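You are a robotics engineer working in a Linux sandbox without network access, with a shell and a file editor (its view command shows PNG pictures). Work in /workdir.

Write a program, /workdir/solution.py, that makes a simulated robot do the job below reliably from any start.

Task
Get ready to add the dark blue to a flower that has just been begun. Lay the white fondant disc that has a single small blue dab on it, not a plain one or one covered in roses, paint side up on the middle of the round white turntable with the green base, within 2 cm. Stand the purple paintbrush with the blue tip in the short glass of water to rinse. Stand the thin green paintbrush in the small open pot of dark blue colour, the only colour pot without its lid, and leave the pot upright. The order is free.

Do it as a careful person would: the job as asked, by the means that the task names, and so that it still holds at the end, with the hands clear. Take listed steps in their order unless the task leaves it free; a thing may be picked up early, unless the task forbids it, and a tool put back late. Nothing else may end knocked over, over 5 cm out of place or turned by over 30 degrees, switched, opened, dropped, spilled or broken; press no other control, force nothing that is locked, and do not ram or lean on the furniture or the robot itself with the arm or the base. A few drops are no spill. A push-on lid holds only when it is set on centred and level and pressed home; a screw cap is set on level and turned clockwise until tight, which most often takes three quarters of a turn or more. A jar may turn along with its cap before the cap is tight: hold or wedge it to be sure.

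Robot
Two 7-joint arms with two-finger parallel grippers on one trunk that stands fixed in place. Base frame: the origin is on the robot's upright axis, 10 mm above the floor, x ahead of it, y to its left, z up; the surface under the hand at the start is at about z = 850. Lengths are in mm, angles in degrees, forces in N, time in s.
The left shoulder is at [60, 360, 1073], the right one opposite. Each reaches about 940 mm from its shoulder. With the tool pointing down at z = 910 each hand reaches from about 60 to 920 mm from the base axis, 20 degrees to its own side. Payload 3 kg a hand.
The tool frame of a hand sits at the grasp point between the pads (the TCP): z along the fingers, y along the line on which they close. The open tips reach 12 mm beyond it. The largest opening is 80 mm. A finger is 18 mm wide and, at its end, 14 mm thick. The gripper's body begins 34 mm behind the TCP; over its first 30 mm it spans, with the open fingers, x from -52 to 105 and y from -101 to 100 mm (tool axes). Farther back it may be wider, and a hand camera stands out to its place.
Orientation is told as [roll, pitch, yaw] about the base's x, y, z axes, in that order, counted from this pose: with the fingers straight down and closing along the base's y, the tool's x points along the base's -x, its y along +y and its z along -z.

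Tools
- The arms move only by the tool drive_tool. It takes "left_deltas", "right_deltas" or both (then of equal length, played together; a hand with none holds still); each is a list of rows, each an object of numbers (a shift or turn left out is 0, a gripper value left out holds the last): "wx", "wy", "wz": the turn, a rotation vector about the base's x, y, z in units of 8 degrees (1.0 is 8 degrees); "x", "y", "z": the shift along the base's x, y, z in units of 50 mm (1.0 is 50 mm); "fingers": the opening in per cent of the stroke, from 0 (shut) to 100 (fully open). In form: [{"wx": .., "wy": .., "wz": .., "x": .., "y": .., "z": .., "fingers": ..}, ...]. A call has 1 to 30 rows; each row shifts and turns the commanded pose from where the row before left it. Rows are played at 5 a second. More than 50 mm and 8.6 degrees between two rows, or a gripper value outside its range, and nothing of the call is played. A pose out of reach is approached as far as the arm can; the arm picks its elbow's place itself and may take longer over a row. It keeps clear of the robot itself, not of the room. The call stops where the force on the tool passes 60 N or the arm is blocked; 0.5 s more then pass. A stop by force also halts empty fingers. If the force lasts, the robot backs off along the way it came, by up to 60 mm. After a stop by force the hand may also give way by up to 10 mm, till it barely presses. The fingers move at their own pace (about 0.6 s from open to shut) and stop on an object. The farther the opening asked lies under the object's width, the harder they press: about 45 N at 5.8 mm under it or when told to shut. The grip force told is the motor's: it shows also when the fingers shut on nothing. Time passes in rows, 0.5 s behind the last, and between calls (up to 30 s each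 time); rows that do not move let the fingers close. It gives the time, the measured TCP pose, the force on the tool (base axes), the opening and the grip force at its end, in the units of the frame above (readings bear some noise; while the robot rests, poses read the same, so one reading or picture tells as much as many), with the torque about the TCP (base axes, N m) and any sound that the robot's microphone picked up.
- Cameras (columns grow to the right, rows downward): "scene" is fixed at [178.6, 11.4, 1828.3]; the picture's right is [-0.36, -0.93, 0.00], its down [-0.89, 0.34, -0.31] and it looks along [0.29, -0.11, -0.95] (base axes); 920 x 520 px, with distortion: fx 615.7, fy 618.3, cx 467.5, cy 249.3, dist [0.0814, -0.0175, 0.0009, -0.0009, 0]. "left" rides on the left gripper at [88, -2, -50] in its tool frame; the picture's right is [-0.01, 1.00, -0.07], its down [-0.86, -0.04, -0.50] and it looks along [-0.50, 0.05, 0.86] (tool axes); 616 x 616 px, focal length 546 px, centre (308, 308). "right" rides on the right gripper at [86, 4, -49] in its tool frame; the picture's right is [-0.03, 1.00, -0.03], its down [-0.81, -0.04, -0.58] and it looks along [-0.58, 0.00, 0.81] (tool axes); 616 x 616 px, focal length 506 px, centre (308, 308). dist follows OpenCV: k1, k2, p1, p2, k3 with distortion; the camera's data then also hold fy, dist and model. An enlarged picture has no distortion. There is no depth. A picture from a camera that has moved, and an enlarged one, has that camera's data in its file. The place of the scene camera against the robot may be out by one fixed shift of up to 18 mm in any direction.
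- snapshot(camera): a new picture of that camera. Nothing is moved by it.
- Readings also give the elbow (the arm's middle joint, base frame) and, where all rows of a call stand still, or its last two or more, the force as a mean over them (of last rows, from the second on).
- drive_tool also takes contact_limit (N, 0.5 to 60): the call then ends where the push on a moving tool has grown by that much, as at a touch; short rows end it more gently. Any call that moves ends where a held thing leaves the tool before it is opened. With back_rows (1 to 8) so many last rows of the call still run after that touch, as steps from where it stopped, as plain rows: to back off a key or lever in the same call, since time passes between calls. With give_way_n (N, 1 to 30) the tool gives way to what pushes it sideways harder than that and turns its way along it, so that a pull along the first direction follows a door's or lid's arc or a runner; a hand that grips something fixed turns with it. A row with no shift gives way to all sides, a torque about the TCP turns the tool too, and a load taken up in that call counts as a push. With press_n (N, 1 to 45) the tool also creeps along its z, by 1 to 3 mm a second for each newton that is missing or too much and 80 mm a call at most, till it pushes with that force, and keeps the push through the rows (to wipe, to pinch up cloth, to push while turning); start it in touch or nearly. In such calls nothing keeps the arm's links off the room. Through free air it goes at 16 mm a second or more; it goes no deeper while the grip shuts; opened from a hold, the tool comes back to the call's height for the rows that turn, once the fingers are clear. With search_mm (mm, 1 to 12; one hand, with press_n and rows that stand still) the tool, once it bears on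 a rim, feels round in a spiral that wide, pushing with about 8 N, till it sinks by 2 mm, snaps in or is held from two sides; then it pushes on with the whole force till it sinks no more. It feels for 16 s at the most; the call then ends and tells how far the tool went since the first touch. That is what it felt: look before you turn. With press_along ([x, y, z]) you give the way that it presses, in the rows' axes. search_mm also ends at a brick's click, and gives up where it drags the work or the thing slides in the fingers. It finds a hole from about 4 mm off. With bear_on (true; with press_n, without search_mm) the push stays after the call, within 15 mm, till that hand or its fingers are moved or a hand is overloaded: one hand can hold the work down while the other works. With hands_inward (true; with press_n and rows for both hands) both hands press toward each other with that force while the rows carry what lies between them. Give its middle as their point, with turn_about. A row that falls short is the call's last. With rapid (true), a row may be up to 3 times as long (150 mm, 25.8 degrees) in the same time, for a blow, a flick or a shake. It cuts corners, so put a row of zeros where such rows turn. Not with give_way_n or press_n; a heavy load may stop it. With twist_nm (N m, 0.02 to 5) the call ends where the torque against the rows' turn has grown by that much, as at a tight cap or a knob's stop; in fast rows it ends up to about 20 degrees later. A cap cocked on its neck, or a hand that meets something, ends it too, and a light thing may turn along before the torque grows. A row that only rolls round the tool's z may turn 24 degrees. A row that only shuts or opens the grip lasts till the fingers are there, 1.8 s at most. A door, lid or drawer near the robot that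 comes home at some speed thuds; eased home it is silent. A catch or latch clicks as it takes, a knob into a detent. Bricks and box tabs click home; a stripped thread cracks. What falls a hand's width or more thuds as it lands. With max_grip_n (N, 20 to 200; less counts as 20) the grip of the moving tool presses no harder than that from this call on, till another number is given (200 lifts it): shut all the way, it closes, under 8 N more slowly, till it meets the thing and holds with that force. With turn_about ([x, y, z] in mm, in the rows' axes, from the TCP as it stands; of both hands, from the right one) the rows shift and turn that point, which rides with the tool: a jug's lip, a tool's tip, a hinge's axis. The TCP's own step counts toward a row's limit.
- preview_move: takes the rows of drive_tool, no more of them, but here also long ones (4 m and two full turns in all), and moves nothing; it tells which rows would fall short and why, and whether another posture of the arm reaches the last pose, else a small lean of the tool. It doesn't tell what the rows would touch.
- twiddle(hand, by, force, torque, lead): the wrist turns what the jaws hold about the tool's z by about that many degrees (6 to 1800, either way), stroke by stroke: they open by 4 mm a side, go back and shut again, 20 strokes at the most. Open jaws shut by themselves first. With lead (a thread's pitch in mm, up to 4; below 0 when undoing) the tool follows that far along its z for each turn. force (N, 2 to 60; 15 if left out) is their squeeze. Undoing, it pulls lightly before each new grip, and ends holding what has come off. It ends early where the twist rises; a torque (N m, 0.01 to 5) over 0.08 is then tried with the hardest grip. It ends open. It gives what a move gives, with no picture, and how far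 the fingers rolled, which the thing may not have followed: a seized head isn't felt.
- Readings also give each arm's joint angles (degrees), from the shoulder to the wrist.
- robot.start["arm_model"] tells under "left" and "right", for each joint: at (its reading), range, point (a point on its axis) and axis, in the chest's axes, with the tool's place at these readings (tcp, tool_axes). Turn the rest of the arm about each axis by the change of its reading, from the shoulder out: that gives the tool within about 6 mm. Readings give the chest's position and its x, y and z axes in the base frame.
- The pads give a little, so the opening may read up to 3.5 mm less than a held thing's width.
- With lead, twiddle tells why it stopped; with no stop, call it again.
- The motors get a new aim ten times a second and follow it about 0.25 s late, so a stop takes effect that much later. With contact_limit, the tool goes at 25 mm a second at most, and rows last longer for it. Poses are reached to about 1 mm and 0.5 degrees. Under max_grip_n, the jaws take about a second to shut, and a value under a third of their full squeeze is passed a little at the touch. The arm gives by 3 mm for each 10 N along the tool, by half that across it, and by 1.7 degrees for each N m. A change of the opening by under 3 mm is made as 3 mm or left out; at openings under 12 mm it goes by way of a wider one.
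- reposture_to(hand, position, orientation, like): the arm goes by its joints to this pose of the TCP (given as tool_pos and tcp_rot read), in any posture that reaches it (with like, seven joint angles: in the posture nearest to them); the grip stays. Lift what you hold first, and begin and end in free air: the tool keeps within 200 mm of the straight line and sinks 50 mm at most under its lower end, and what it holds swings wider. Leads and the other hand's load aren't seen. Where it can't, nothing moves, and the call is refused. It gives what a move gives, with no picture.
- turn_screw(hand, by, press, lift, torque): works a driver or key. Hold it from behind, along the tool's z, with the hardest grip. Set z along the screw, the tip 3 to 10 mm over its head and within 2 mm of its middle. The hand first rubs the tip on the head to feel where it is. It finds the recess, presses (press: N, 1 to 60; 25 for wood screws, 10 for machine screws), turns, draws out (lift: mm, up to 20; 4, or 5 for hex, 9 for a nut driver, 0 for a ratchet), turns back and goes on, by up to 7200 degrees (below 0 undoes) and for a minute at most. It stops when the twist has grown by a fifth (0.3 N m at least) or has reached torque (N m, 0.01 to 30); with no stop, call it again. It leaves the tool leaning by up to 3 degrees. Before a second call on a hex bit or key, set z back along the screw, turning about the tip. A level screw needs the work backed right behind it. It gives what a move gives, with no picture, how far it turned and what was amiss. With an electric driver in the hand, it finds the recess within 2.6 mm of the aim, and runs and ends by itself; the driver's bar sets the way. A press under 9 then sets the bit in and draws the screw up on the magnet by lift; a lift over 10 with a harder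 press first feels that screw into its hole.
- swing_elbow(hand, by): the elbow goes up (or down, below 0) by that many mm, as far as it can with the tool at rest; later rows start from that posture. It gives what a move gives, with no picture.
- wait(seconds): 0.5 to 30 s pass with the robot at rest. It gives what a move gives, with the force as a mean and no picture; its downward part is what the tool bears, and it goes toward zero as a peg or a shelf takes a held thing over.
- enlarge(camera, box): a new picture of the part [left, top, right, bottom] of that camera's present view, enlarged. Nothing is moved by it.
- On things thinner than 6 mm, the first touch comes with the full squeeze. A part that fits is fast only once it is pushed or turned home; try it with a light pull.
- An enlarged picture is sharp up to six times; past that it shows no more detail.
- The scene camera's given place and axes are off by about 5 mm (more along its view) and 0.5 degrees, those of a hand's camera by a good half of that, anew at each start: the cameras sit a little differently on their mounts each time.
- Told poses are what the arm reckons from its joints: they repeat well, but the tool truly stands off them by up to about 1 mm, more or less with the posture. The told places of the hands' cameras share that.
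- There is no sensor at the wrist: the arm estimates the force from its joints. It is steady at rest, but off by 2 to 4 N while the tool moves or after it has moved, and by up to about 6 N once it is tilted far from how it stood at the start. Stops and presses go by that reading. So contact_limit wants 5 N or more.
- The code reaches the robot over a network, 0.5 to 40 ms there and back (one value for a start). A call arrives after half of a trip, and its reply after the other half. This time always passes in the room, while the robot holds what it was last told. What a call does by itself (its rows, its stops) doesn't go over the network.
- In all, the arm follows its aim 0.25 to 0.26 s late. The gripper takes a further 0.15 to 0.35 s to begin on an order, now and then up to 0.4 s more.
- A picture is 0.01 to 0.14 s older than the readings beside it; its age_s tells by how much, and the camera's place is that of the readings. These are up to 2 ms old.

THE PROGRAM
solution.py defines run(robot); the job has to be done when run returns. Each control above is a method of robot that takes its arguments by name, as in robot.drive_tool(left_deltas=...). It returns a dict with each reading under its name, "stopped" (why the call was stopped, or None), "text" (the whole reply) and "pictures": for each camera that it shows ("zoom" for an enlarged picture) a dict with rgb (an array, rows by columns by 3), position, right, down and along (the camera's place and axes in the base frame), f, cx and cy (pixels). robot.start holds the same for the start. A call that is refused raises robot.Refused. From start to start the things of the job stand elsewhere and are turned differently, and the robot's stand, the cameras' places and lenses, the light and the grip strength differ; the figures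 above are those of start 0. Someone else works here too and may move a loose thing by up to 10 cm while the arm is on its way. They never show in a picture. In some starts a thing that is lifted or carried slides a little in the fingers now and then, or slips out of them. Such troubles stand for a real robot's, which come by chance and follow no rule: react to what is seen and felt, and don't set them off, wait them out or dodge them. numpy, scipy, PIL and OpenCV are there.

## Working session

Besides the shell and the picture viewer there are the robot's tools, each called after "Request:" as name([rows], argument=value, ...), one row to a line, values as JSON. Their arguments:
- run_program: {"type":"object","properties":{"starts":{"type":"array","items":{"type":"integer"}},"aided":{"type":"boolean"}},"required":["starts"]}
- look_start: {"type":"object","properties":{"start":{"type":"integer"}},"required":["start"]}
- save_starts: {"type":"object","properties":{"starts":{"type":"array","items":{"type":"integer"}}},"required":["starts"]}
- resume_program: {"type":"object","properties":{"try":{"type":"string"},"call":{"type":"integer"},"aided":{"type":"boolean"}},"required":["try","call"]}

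Start 0 reads:
clock: 0.0
left_tool_pos: [601.0, 147.7, 1196.5]
left_tcp_rot: [0.0, 0.0, 0.0]
left_contact_force: [0.0, 0.0, 0.0]
left_moment: [0.0, 0.0, 0.0]
left_gripper_width: 80.0
left_finger_force: 0.1
left_joint angles: [16.8, 3.4, 4.8, 95.8, -0.3, 80.8, 21.6]
left_elbow: [154.1, 323.8, 1383.9]
right_tool_pos: [471.3, -287.7, 1173.9]
right_tcp_rot: [0.0, 0.1, 0.1]
right_contact_force: [0.0, 0.0, 0.0]
right_moment: [0.0, 0.0, 0.0]
right_gripper_width: 80.0
right_finger_force: 0.1
right_joint angles: [4.5, -25.8, 4.5, 129.7, 2.0, 76.2, 8.0]
right_elbow: [-3.9, -359.1, 1392.9]
chest position: [-0.1, -0.1, 1073.0]
chest axes: [[1.0, 0.0003, 0.0], [-0.0003, 1.0, 0.0], [0.0, 0.0, 1.0]]
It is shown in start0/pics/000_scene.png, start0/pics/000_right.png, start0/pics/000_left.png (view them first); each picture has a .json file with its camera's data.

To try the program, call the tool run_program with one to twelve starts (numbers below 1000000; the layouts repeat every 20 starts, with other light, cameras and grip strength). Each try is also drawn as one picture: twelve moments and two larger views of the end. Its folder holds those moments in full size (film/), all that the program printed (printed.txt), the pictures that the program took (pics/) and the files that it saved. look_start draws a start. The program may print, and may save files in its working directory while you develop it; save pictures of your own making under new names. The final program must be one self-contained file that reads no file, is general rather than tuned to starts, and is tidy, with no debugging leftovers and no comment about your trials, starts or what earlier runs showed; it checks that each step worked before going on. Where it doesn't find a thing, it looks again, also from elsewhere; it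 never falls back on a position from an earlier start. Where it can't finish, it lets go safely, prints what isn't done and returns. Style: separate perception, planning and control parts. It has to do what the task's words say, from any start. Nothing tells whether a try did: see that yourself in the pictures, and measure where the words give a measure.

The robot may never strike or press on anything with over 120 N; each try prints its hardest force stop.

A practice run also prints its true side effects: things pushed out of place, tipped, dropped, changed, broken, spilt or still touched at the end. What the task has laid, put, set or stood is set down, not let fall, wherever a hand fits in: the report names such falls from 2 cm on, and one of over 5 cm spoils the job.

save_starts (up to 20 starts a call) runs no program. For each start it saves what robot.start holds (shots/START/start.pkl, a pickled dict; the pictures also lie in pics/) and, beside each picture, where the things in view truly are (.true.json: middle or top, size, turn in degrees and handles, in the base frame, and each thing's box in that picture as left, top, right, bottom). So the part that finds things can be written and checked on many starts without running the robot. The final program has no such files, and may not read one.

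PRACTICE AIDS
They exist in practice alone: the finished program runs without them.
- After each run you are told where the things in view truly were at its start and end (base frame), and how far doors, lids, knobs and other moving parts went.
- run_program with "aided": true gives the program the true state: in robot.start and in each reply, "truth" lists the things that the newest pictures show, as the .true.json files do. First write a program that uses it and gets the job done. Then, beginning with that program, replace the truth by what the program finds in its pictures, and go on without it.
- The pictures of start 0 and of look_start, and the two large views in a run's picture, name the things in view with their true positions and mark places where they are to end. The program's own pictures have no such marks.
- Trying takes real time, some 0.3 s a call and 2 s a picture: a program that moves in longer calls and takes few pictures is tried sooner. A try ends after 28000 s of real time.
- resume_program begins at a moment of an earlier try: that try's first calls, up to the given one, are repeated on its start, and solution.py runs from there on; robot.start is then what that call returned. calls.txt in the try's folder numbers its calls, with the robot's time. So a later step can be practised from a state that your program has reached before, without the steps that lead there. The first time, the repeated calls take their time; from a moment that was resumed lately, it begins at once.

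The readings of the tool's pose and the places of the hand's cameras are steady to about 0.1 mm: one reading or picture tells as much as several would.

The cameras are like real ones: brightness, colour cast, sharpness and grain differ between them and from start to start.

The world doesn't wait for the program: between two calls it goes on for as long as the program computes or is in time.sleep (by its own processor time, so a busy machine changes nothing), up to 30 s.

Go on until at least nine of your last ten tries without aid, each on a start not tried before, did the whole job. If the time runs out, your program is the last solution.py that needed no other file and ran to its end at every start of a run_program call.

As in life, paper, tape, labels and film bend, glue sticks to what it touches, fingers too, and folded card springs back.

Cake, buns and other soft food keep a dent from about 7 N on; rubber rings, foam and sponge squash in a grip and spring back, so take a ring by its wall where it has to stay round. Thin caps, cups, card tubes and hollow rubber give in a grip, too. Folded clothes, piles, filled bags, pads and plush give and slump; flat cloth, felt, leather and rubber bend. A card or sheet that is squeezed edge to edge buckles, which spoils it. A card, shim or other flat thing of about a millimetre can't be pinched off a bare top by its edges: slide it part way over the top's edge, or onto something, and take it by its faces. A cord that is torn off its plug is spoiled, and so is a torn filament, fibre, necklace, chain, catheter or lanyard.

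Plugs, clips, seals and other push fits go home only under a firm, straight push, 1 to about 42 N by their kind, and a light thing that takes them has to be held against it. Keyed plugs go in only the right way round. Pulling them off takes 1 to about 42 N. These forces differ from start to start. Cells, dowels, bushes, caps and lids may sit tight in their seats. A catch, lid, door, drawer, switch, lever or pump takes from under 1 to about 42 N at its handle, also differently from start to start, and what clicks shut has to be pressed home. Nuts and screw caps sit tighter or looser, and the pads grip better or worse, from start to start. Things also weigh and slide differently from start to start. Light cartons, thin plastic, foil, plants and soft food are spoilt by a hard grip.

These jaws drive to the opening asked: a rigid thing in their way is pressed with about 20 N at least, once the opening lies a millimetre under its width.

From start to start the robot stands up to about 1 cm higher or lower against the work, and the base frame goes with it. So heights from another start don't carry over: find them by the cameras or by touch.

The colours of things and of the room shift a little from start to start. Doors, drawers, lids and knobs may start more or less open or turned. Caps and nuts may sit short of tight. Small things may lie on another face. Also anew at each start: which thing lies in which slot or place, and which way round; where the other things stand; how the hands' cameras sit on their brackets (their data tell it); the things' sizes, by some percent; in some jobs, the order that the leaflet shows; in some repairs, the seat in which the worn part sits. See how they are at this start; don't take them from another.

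```bash
cd /workdir; ls -laR . | head -50; cat start0/pics/*.json; nproc; python3 -c "import cv2, scipy, numpy; print(cv2.__version__, scipy.__version__, numpy.__version__)"; pip list 2>/dev/null | head -80
```

```text
.:
total 16
drwxr-xr-x  4 agent agent 4096 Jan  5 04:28 .
drwxr-xr-x 22 root  root  4096 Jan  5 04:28 ..
drwxr-xr-x  2 agent agent 4096 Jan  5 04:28 pics
drwxr-xr-x  3 agent agent 4096 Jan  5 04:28 start0

./pics:
total 8
drwxr-xr-x 2 agent agent 4096 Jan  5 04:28 .
drwxr-xr-x 4 agent agent 4096 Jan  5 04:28 ..

./start0:
total 12
drwxr-xr-x 3 agent agent 4096 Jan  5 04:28 .
drwxr-xr-x 4 agent agent 4096 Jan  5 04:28 ..
drwxr-xr-x 2 agent agent 4096 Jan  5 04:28 pics

./start0/pics:
total 1592
drwxr-xr-x 2 agent agent   4096 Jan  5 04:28 .
drwxr-xr-x 3 agent agent   4096 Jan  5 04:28 ..
-rw-r--r-- 1 agent agent    195 Jan  1  1970 000_left.json
-rw-r--r-- 1 agent agent 445127 Jan  1  1970 000_left.png
-rw-r--r-- 1 agent agent    195 Jan  1  1970 000_right.json
-rw-r--r-- 1 agent agent 520342 Jan  1  1970 000_right.png
-rw-r--r-- 1 agent agent    275 Jan  1  1970 000_scene.json
-rw-r--r-- 1 agent agent 635175 Jan  1  1970 000_scene.png
{"position": [512.8, 144.7, 1245.8], "right": [0.0125, 0.9976, 0.0669], "down": [0.8638, -0.0444, 0.502], "along": [0.5038, 0.0515, -0.8623], "f": 546.5, "cx": 308.0, "cy": 308.0, "age_s": 0.084}{"position": [384.2, -282.8, 1223.0], "right": [0.0283, 0.9992, 0.0263], "down": [0.8134, -0.0383, 0.5805], "along": [0.581, 0.005, -0.8139], "f": 505.6, "cx": 308.0, "cy": 308.0, "age_s": 0.076}{"position": [178.6, 11.4, 1828.3], "right": [-0.3607, -0.9327, 0.0], "down": [-0.8872, 0.3431, -0.3084], "along": [0.2876, -0.1112, -0.9513], "f": 615.7, "cx": 467.5, "cy": 249.3, "fy": 618.3, "dist": [0.0814, -0.0175, 0.0009, -0.0009, 0], "model":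 "radial", "age_s": 0.089}2
4.12.0 1.16.1 2.3.5
```

View /workdir/start0/pics/000_scene.png

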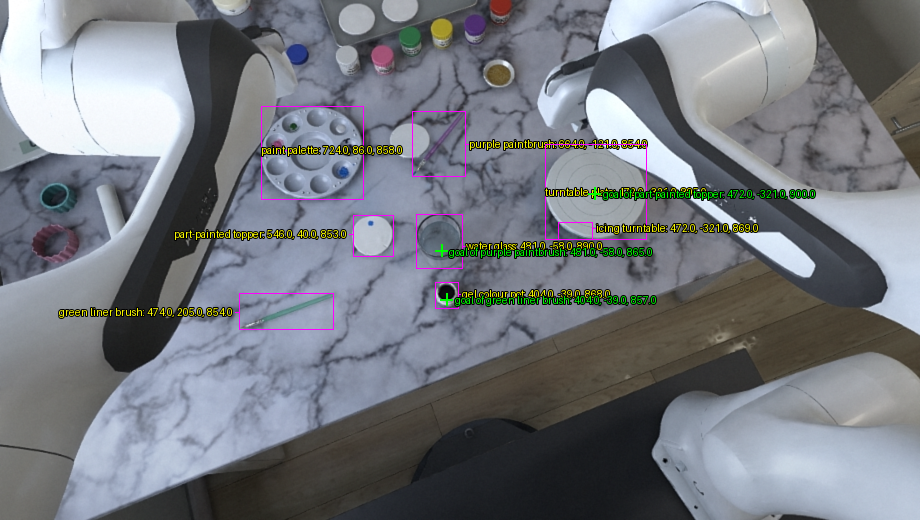

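View /workdir/start0/pics/000_right.png

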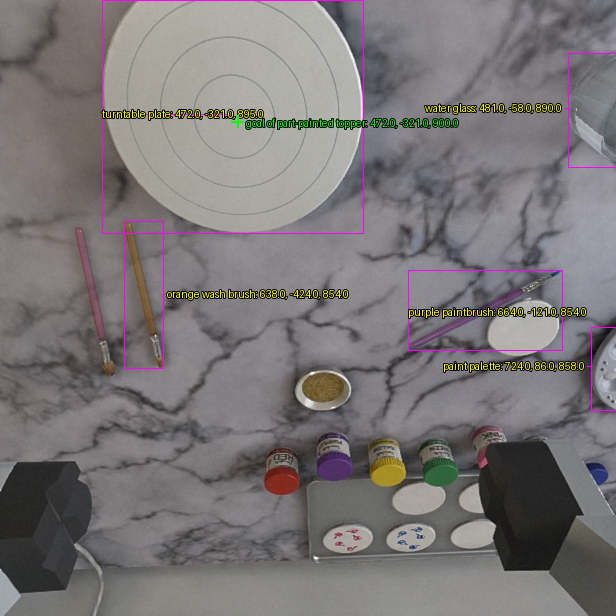

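View /workdir/start0/pics/000_left.png

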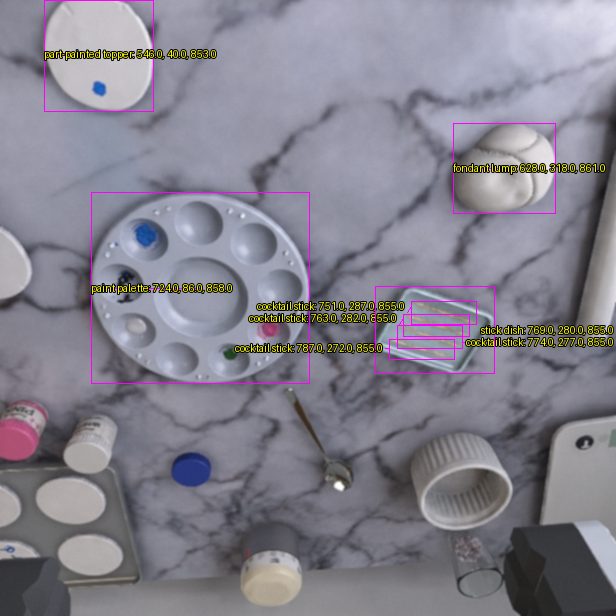

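Request:
save_starts(starts=[0,1,2,3,4,5,6,7,8,9,10,11,12,13,14,15,16,17,18,19])

```text
shots/0: start.pkl, pics/000_scene.true.json, pics/000_right.true.json, pics/000_left.true.json
shots/1: start.pkl, pics/000_scene.true.json, pics/000_right.true.json, pics/000_left.true.json
shots/2: start.pkl, pics/000_scene.true.json, pics/000_right.true.json, pics/000_left.true.json
shots/3: start.pkl, pics/000_scene.true.json, pics/000_right.true.json, pics/000_left.true.json
shots/4: start.pkl, pics/000_scene.true.json, pics/000_right.true.json, pics/000_left.true.json
shots/5: start.pkl, pics/000_scene.true.json, pics/000_right.true.json, pics/000_left.true.json
shots/6: start.pkl, pics/000_scene.true.json, pics/000_right.true.json, pics/000_left.true.json
shots/7: start.pkl, pics/000_scene.true.json, pics/000_right.true.json, pics/000_left.true.json
shots/8: start.pkl, pics/000_scene.true.json, pics/000_right.true.json, pics/000_left.true.json
shots/9: start.pkl, pics/000_scene.true.json, pics/000_right.true.json, pics/000_left.true.json
shots/10: start.pkl, pics/000_scene.true.json, pics/000_right.true.json, pics/000_left.true.json
shots/11: start.pkl, pics/000_scene.true.json, pics/000_right.true.json, pics/000_left.true.json
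shots/12: start.pkl, pics/000_scene.true.json, pics/000_right.true.json, pics/000_left.true.json
shots/13: start.pkl, pics/000_scene.true.json, pics/000_right.true.json, pics/000_left.true.json
shots/14: start.pkl, pics/000_scene.true.json, pics/000_right.true.json, pics/000_left.true.json
shots/15: start.pkl, pics/000_scene.true.json, pics/000_right.true.json, pics/000_left.true.json
shots/16: start.pkl, pics/000_scene.true.json, pics/000_right.true.json, pics/000_left.true.json
shots/17: start.pkl, pics/000_scene.true.json, pics/000_right.true.json, pics/000_left.true.json
shots/18: start.pkl, pics/000_scene.true.json, pics/000_right.true.json, pics/000_left.true.json
shots/19: start.pkl, pics/000_scene.true.json, pics/000_right.true.json, pics/000_left.true.json
```

```bash
cd /workdir; ls shots/0 shots/0/pics; cat shots/0/pics/000_scene.true.json; echo; cat shots/0/pics/000_right.true.json; echo; python3 -c "
import pickle
d=pickle.load(open('shots/0/start.pkl','rb'))
for k,v in d.items():
    if k=='pictures':
        for c,p in v.items(): print(c,{a:(b if a!='rgb' else b.shape) for a,b in p.items()})
    else: print(k,repr(v))
"
```

```text
shots/0:
pics
start.pkl

shots/0/pics:
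000_left.json
000_left.png
000_left.true.json
000_right.json
000_right.png
000_right.true.json
000_scene.json
000_scene.png
000_scene.true.json
{"time_s": 0.0, "things": [{"name": "part-painted topper", "centre": [546.0, 40.0, 853.0], "size": [68.0, 70.0, 4.0], "yaw": 44.0, "tilt": 0, "foot_top_z": [850.0, 855.0], "box": [353, 215, 393, 256]}, {"name": "turntable top", "top": [472.0, -321.0, 900.0], "size": [110.0, 110.0], "yaw": -90.0}, {"name": "purple paintbrush", "centre": [664.0, -121.0, 854.0], "size": [8.0, 8.0, 150.0], "yaw": -57.0, "tilt": 90, "foot_top_z": [850.0, 859.0], "box": [412, 111, 465, 176]}, {"name": "water glass", "centre": [481.0, -58.0, 890.0], "size": [70.0, 68.0, 80.0], "yaw": -179.0, "tilt": 0, "foot_top_z": [850.0, 930.0], "box": [416, 214, 462, 268]}, {"name": "green liner brush", "centre": [474.0, 205.0, 854.0], "size": [8.0, 8.0, 152.0], "yaw": -90.0, "tilt": 90, "foot_top_z": [850.0, 859.0], "box": [239, 293, 333, 329]}, {"name": "gel colour pot", "centre": [404.0, -39.0, 868.0], "size": [35.0, 35.0, 36.0], "yaw": 111.0, "tilt": 0, "foot_top_z": [850.0, 886.0], "box": [435, 282, 458, 308]}, {"name": "turntable plate", "centre": [472.0, -321.0, 895.0], "handles": [[394.0, -321.0, 896.0]], "moves": "turns", "axis": [0.0, 0.0, 1.0], "pivot": [472.0, -321.0, 850.0], "now": -0.0, "shut_open": [0.0, 360.0], "box": [545, 144, 646, 239]}, {"name": "icing turntable", "centre": [472.0, -321.0, 869.0], "size": [132.0, 132.0, 38.0], "yaw": -90.0, "tilt": 0, "foot_top_z": [850.0, 888.0], "box": [558, 222, 592, 239]}, {"name": "paint palette", "centre": [724.0, 86.0, 858.0], "size": [171.0, 171.0, 15.0], "yaw": -69.0, "tilt": 0, "foot_top_z": [850.0, 865.0], "box": [261, 106, 363, 199]}, {"name": "fondant lump", "centre": [628.0, 318.0, 861.0], "corners":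 [[661.0, 311.0, 857.0], [633.0, 353.0, 857.0], [596.0, 322.0, 857.0], [633.0, 281.0, 857.0]], "top_z": 878.0}, {"name": "orange wash brush", "centre": [638.0, -424.0, 854.0], "size": [8.0, 8.0, 155.0], "yaw": 179.0, "tilt": 90, "foot_top_z": [850.0, 859.0]}, {"name": "cocktail stick", "centre": [751.0, 287.0, 855.0], "size": [2.0, 2.0, 65.0], "yaw": -23.0, "tilt": 90, "foot_top_z": [854.0, 856.0]}, {"name": "cocktail stick", "centre": [763.0, 282.0, 855.0], "size": [2.0, 2.0, 65.0], "yaw": -23.0, "tilt": 90, "foot_top_z": [854.0, 856.0]}, {"name": "cocktail stick", "centre": [774.0, 277.0, 855.0], "size": [2.0, 2.0, 65.0], "yaw": -24.0, "tilt": 90, "foot_top_z": [854.0, 856.0]}, {"name": "stick dish", "centre": [769.0, 280.0, 855.0], "size": [88.0, 65.0, 9.0], "yaw": -113.0, "tilt": 0, "foot_top_z": [850.0, 859.0]}, {"name": "cocktail stick", "centre": [787.0, 272.0, 855.0], "size": [2.0, 2.0, 65.0], "yaw": -22.0, "tilt": 90, "foot_top_z": [854.0, 856.0]}]}
{"time_s": 0.0, "things": [{"name": "part-painted topper", "centre": [546.0, 40.0, 853.0], "size": [68.0, 70.0, 4.0], "yaw": 44.0, "tilt": 0, "foot_top_z": [850.0, 855.0]}, {"name": "turntable top", "top": [472.0, -321.0, 900.0], "size": [110.0, 110.0], "yaw": -90.0}, {"name": "purple paintbrush", "centre": [664.0, -121.0, 854.0], "size": [8.0, 8.0, 150.0], "yaw": -57.0, "tilt": 90, "foot_top_z": [850.0, 859.0], "box": [408, 270, 562, 350]}, {"name": "water glass", "centre": [481.0, -58.0, 890.0], "size": [70.0, 68.0, 80.0], "yaw": -179.0, "tilt": 0, "foot_top_z": [850.0, 930.0], "box": [568, 53, 616, 167]}, {"name": "green liner brush", "centre": [474.0, 205.0, 854.0], "size": [8.0, 8.0, 152.0], "yaw": -90.0, "tilt": 90, "foot_top_z": [850.0, 859.0]}, {"name": "gel colour pot", "centre": [404.0, -39.0, 868.0], "size":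 [35.0, 35.0, 36.0], "yaw": 111.0, "tilt": 0, "foot_top_z": [850.0, 886.0]}, {"name": "turntable plate", "centre": [472.0, -321.0, 895.0], "handles": [[394.0, -321.0, 896.0]], "moves": "turns", "axis": [0.0, 0.0, 1.0], "pivot": [472.0, -321.0, 850.0], "now": -0.0, "shut_open": [0.0, 360.0], "box": [102, 0, 363, 233]}, {"name": "icing turntable", "centre": [472.0, -321.0, 869.0], "size": [132.0, 132.0, 38.0], "yaw": -90.0, "tilt": 0, "foot_top_z": [850.0, 888.0]}, {"name": "paint palette", "centre": [724.0, 86.0, 858.0], "size": [171.0, 171.0, 15.0], "yaw": -69.0, "tilt": 0, "foot_top_z": [850.0, 865.0], "box": [591, 327, 616, 410]}, {"name": "fondant lump", "centre": [628.0, 318.0, 861.0], "corners": [[661.0, 311.0, 857.0], [633.0, 353.0, 857.0], [596.0, 322.0, 857.0], [633.0, 281.0, 857.0]], "top_z": 878.0}, {"name": "orange wash brush", "centre": [638.0, -424.0, 854.0], "size": [8.0, 8.0, 155.0], "yaw": 179.0, "tilt": 90, "foot_top_z": [850.0, 859.0], "box": [124, 221, 163, 368]}, {"name": "cocktail stick", "centre": [751.0, 287.0, 855.0], "size": [2.0, 2.0, 65.0], "yaw": -23.0, "tilt": 90, "foot_top_z": [854.0, 856.0]}, {"name": "cocktail stick", "centre": [763.0, 282.0, 855.0], "size": [2.0, 2.0, 65.0], "yaw": -23.0, "tilt": 90, "foot_top_z": [854.0, 856.0]}, {"name": "cocktail stick", "centre": [774.0, 277.0, 855.0], "size": [2.0, 2.0, 65.0], "yaw": -24.0, "tilt": 90, "foot_top_z": [854.0, 856.0]}, {"name": "stick dish", "centre": [769.0, 280.0, 855.0], "size": [88.0, 65.0, 9.0], "yaw": -113.0, "tilt": 0, "foot_top_z": [850.0, 859.0]}, {"name": "cocktail stick", "centre": [787.0, 272.0, 855.0], "size": [2.0, 2.0, 65.0], "yaw": -22.0, "tilt": 90, "foot_top_z": [854.0, 856.0]}]}
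stopped None
text 'clock: 0.0\nleft_tool_pos: [601.0, 147.7, 1196.5]\nleft_tcp_rot: [0.0, 0.0, 0.0]\nleft_contact_force: [0.0, 0.0, 0.0]\nleft_moment: [0.0, 0.0, 0.0]\nleft_gripper_width: 80.0\nleft_finger_force: 0.1\nleft_joint angles: [16.8, 3.4, 4.8, 95.8, -0.3, 80.8, 21.6]\nleft_elbow: [154.1, 323.8, 1383.9]\nright_tool_pos: [471.3, -287.7, 1173.9]\nright_tcp_rot: [0.0, 0.1, 0.1]\nright_contact_force: [0.0, 0.0, 0.0]\nright_moment: [0.0, 0.0, 0.0]\nright_gripper_width: 80.0\nright_finger_force: 0.1\nright_joint angles: [4.5, -25.8, 4.5, 129.7, 2.0, 76.2, 8.0]\nright_elbow: [-3.9, -359.1, 1392.9]\nchest position: [-0.1, -0.1, 1073.0]\nchest axes: [[1.0, 0.0003, 0.0], [-0.0003, 1.0, 0.0], [0.0, 0.0, 1.0]]'
clock 0.0
left_tool_pos [601.0, 147.7, 1196.5]
left_tcp_rot [0.0, 0.0, 0.0]
left_contact_force [0.0, 0.0, 0.0]
left_moment [0.0, 0.0, 0.0]
left_gripper_width 80.0
left_finger_force 0.1
left_joint angles [16.8, 3.4, 4.8, 95.8, -0.3, 80.8, 21.6]
left_elbow [154.1, 323.8, 1383.9]
right_tool_pos [471.3, -287.7, 1173.9]
right_tcp_rot [0.0, 0.1, 0.1]
right_contact_force [0.0, 0.0, 0.0]
right_moment [0.0, 0.0, 0.0]
right_gripper_width 80.0
right_finger_force 0.1
right_joint angles [4.5, -25.8, 4.5, 129.7, 2.0, 76.2, 8.0]
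right_elbow [-3.9, -359.1, 1392.9]
chest position [-0.1, -0.1, 1073.0]
chest axes [[1.0, 0.0003, 0.0], [-0.0003, 1.0, 0.0], [0.0, 0.0, 1.0]]
scene {'position': array([ 178.6,   11.4, 1828.3]), 'right': array([-0.3607, -0.9327,  0.    ]), 'down': array([-0.8872,  0.3431, -0.3084]), 'along': array([ 0.2876, -0.1112, -0.9513]), 'f': 615.7, 'cx': 467.5, 'cy': 249.3, 'fy': 618.3, 'dist': array([ 0.0814, -0.0175,  0.0009, -0.0009,  0.    ]), 'model': 'radial', 'age_s': 0.089, 'rgb': (520, 920, 3)}
right {'position': array([ 384.2, -282.8, 1223. ]), 'right': array([0.0283, 0.9992, 0.0263]), 'down': array([ 0.8134, -0.0383,  0.5805]), 'along': array([ 0.581 ,  0.005 , -0.8139]), 'f': 505.6, 'cx': 308.0, 'cy': 308.0, 'age_s': 0.076, 'rgb': (616, 616, 3)}
left {'position': array([ 512.8,  144.7, 1245.8]), 'right': array([0.0125, 0.9976, 0.0669]), 'down': array([ 0.8638, -0.0444,  0.502 ]), 'along': array([ 0.5038,  0.0515, -0.8623]), 'f': 546.5, 'cx': 308.0, 'cy': 308.0, 'age_s': 0.084, 'rgb': (616, 616, 3)}
arm_model {'left': {'at': [16.81, 3.39, 4.79, 95.85, -0.3, 80.8, 21.64], 'range': [[-164.0, 164.0], [-99.0, 99.0], [-164.0, 164.0], [6.0, 174.0], [-164.0, 164.0], [-33.0, 179.0], [-209.0, 119.0]], 'point': [[60.0, 360.0, 0.0], [60.0, 360.0, 0.0], [77.9, 354.6, 315.4], [154.4, 324.3, 310.6], [519.2, 180.0, 330.5], [519.2, 180.0, 330.5], [601.0, 147.6, 223.5]], 'axis': [[0.0, 0.0, -1.0], [0.2892, 0.9573, 0.0], [-0.0566, 0.0171, -0.9983], [0.3679, 0.9298, -0.0049], [-0.9175, 0.3639, 0.1602], [0.3687, 0.9295, 0.0003], [0.0002, -0.0004, 1.0]], 'slides': [False, False, False, False, False, False, False], 'tcp': [601.0, 147.7, 123.5], 'tool_axes': [[-1.0, -0.0001, 0.0002], [-0.0001, 1.0, 0.0004], [-0.0002, 0.0004, -1.0]]}, 'right': {'at': [4.54, -25.84, 4.5, 129.67, 2.05, 76.16, 8.04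], 'range': [[-164.0, 164.0], [-99.0, 99.0], [-164.0, 164.0], [6.0, 174.0], [-164.0, 164.0], [-33.0, 179.0], [-209.0, 119.0]], 'point': [[60.0, -360.0, 0.0], [60.0, -360.0, 0.0], [-77.3, -370.9, 284.4], [-4.0, -358.6, 320.2], [384.2, -300.3, 308.1], [384.2, -300.3, 308.1], [471.2, -287.9, 201.0]], 'axis': [[0.0, 0.0, 1.0], [-0.0792, 0.9969, 0.0], [-0.4345, -0.0345, 0.9], [-0.1494, 0.9882, -0.0342], [0.961, 0.137, -0.2401], [-0.141, 0.99, 0.0005], [-0.001, 0.0003, -1.0]], 'slides': [False, False, False, False, False, False, False], 'tcp': [471.1, -287.9, 101.0], 'tool_axes': [[-1.0, -0.0012, 0.001], [-0.0012, 1.0, 0.0003], [-0.001, 0.0003, -1.0]]}}
```

```bash
cd /workdir; mkdir -p dev view; cat > dev/mont.py <<'E'
import pickle,numpy as np,cv2,sys
def mont(ims,cols):
    h=max(i.shape[0] for i in ims);w=max(i.shape[1] for i in ims)
    rows=(len(ims)+cols-1)//cols
    o=np.zeros((rows*h,cols*w,3),np.uint8)
    for k,i in enumerate(ims):
        if i.ndim==2:i=np.dstack([i]*3)
        o[k//cols*h:k//cols*h+i.shape[0],k%cols*w:k%cols*w+i.shape[1]]=i
    return o
def save(n,im): cv2.imwrite('/workdir/view/'+n,np.ascontiguousarray(im[...,::-1]))
if __name__=='__main__':
  for g in range(4):
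    ims=[]
    for s in range(g*6,min(20,g*6+6)):
        d=pickle.load(open(f'shots/{s}/start.pkl','rb'))
        im=np.array(d['pictures']['scene']['rgb']).copy()
        cv2.putText(im,str(s),(10,500),0,1,(255,0,0),2)
        ims.append(im)
    save(f'sc{g}.png',mont(ims,2))
E
python3 dev/mont.py
```

```text
(no output)
```

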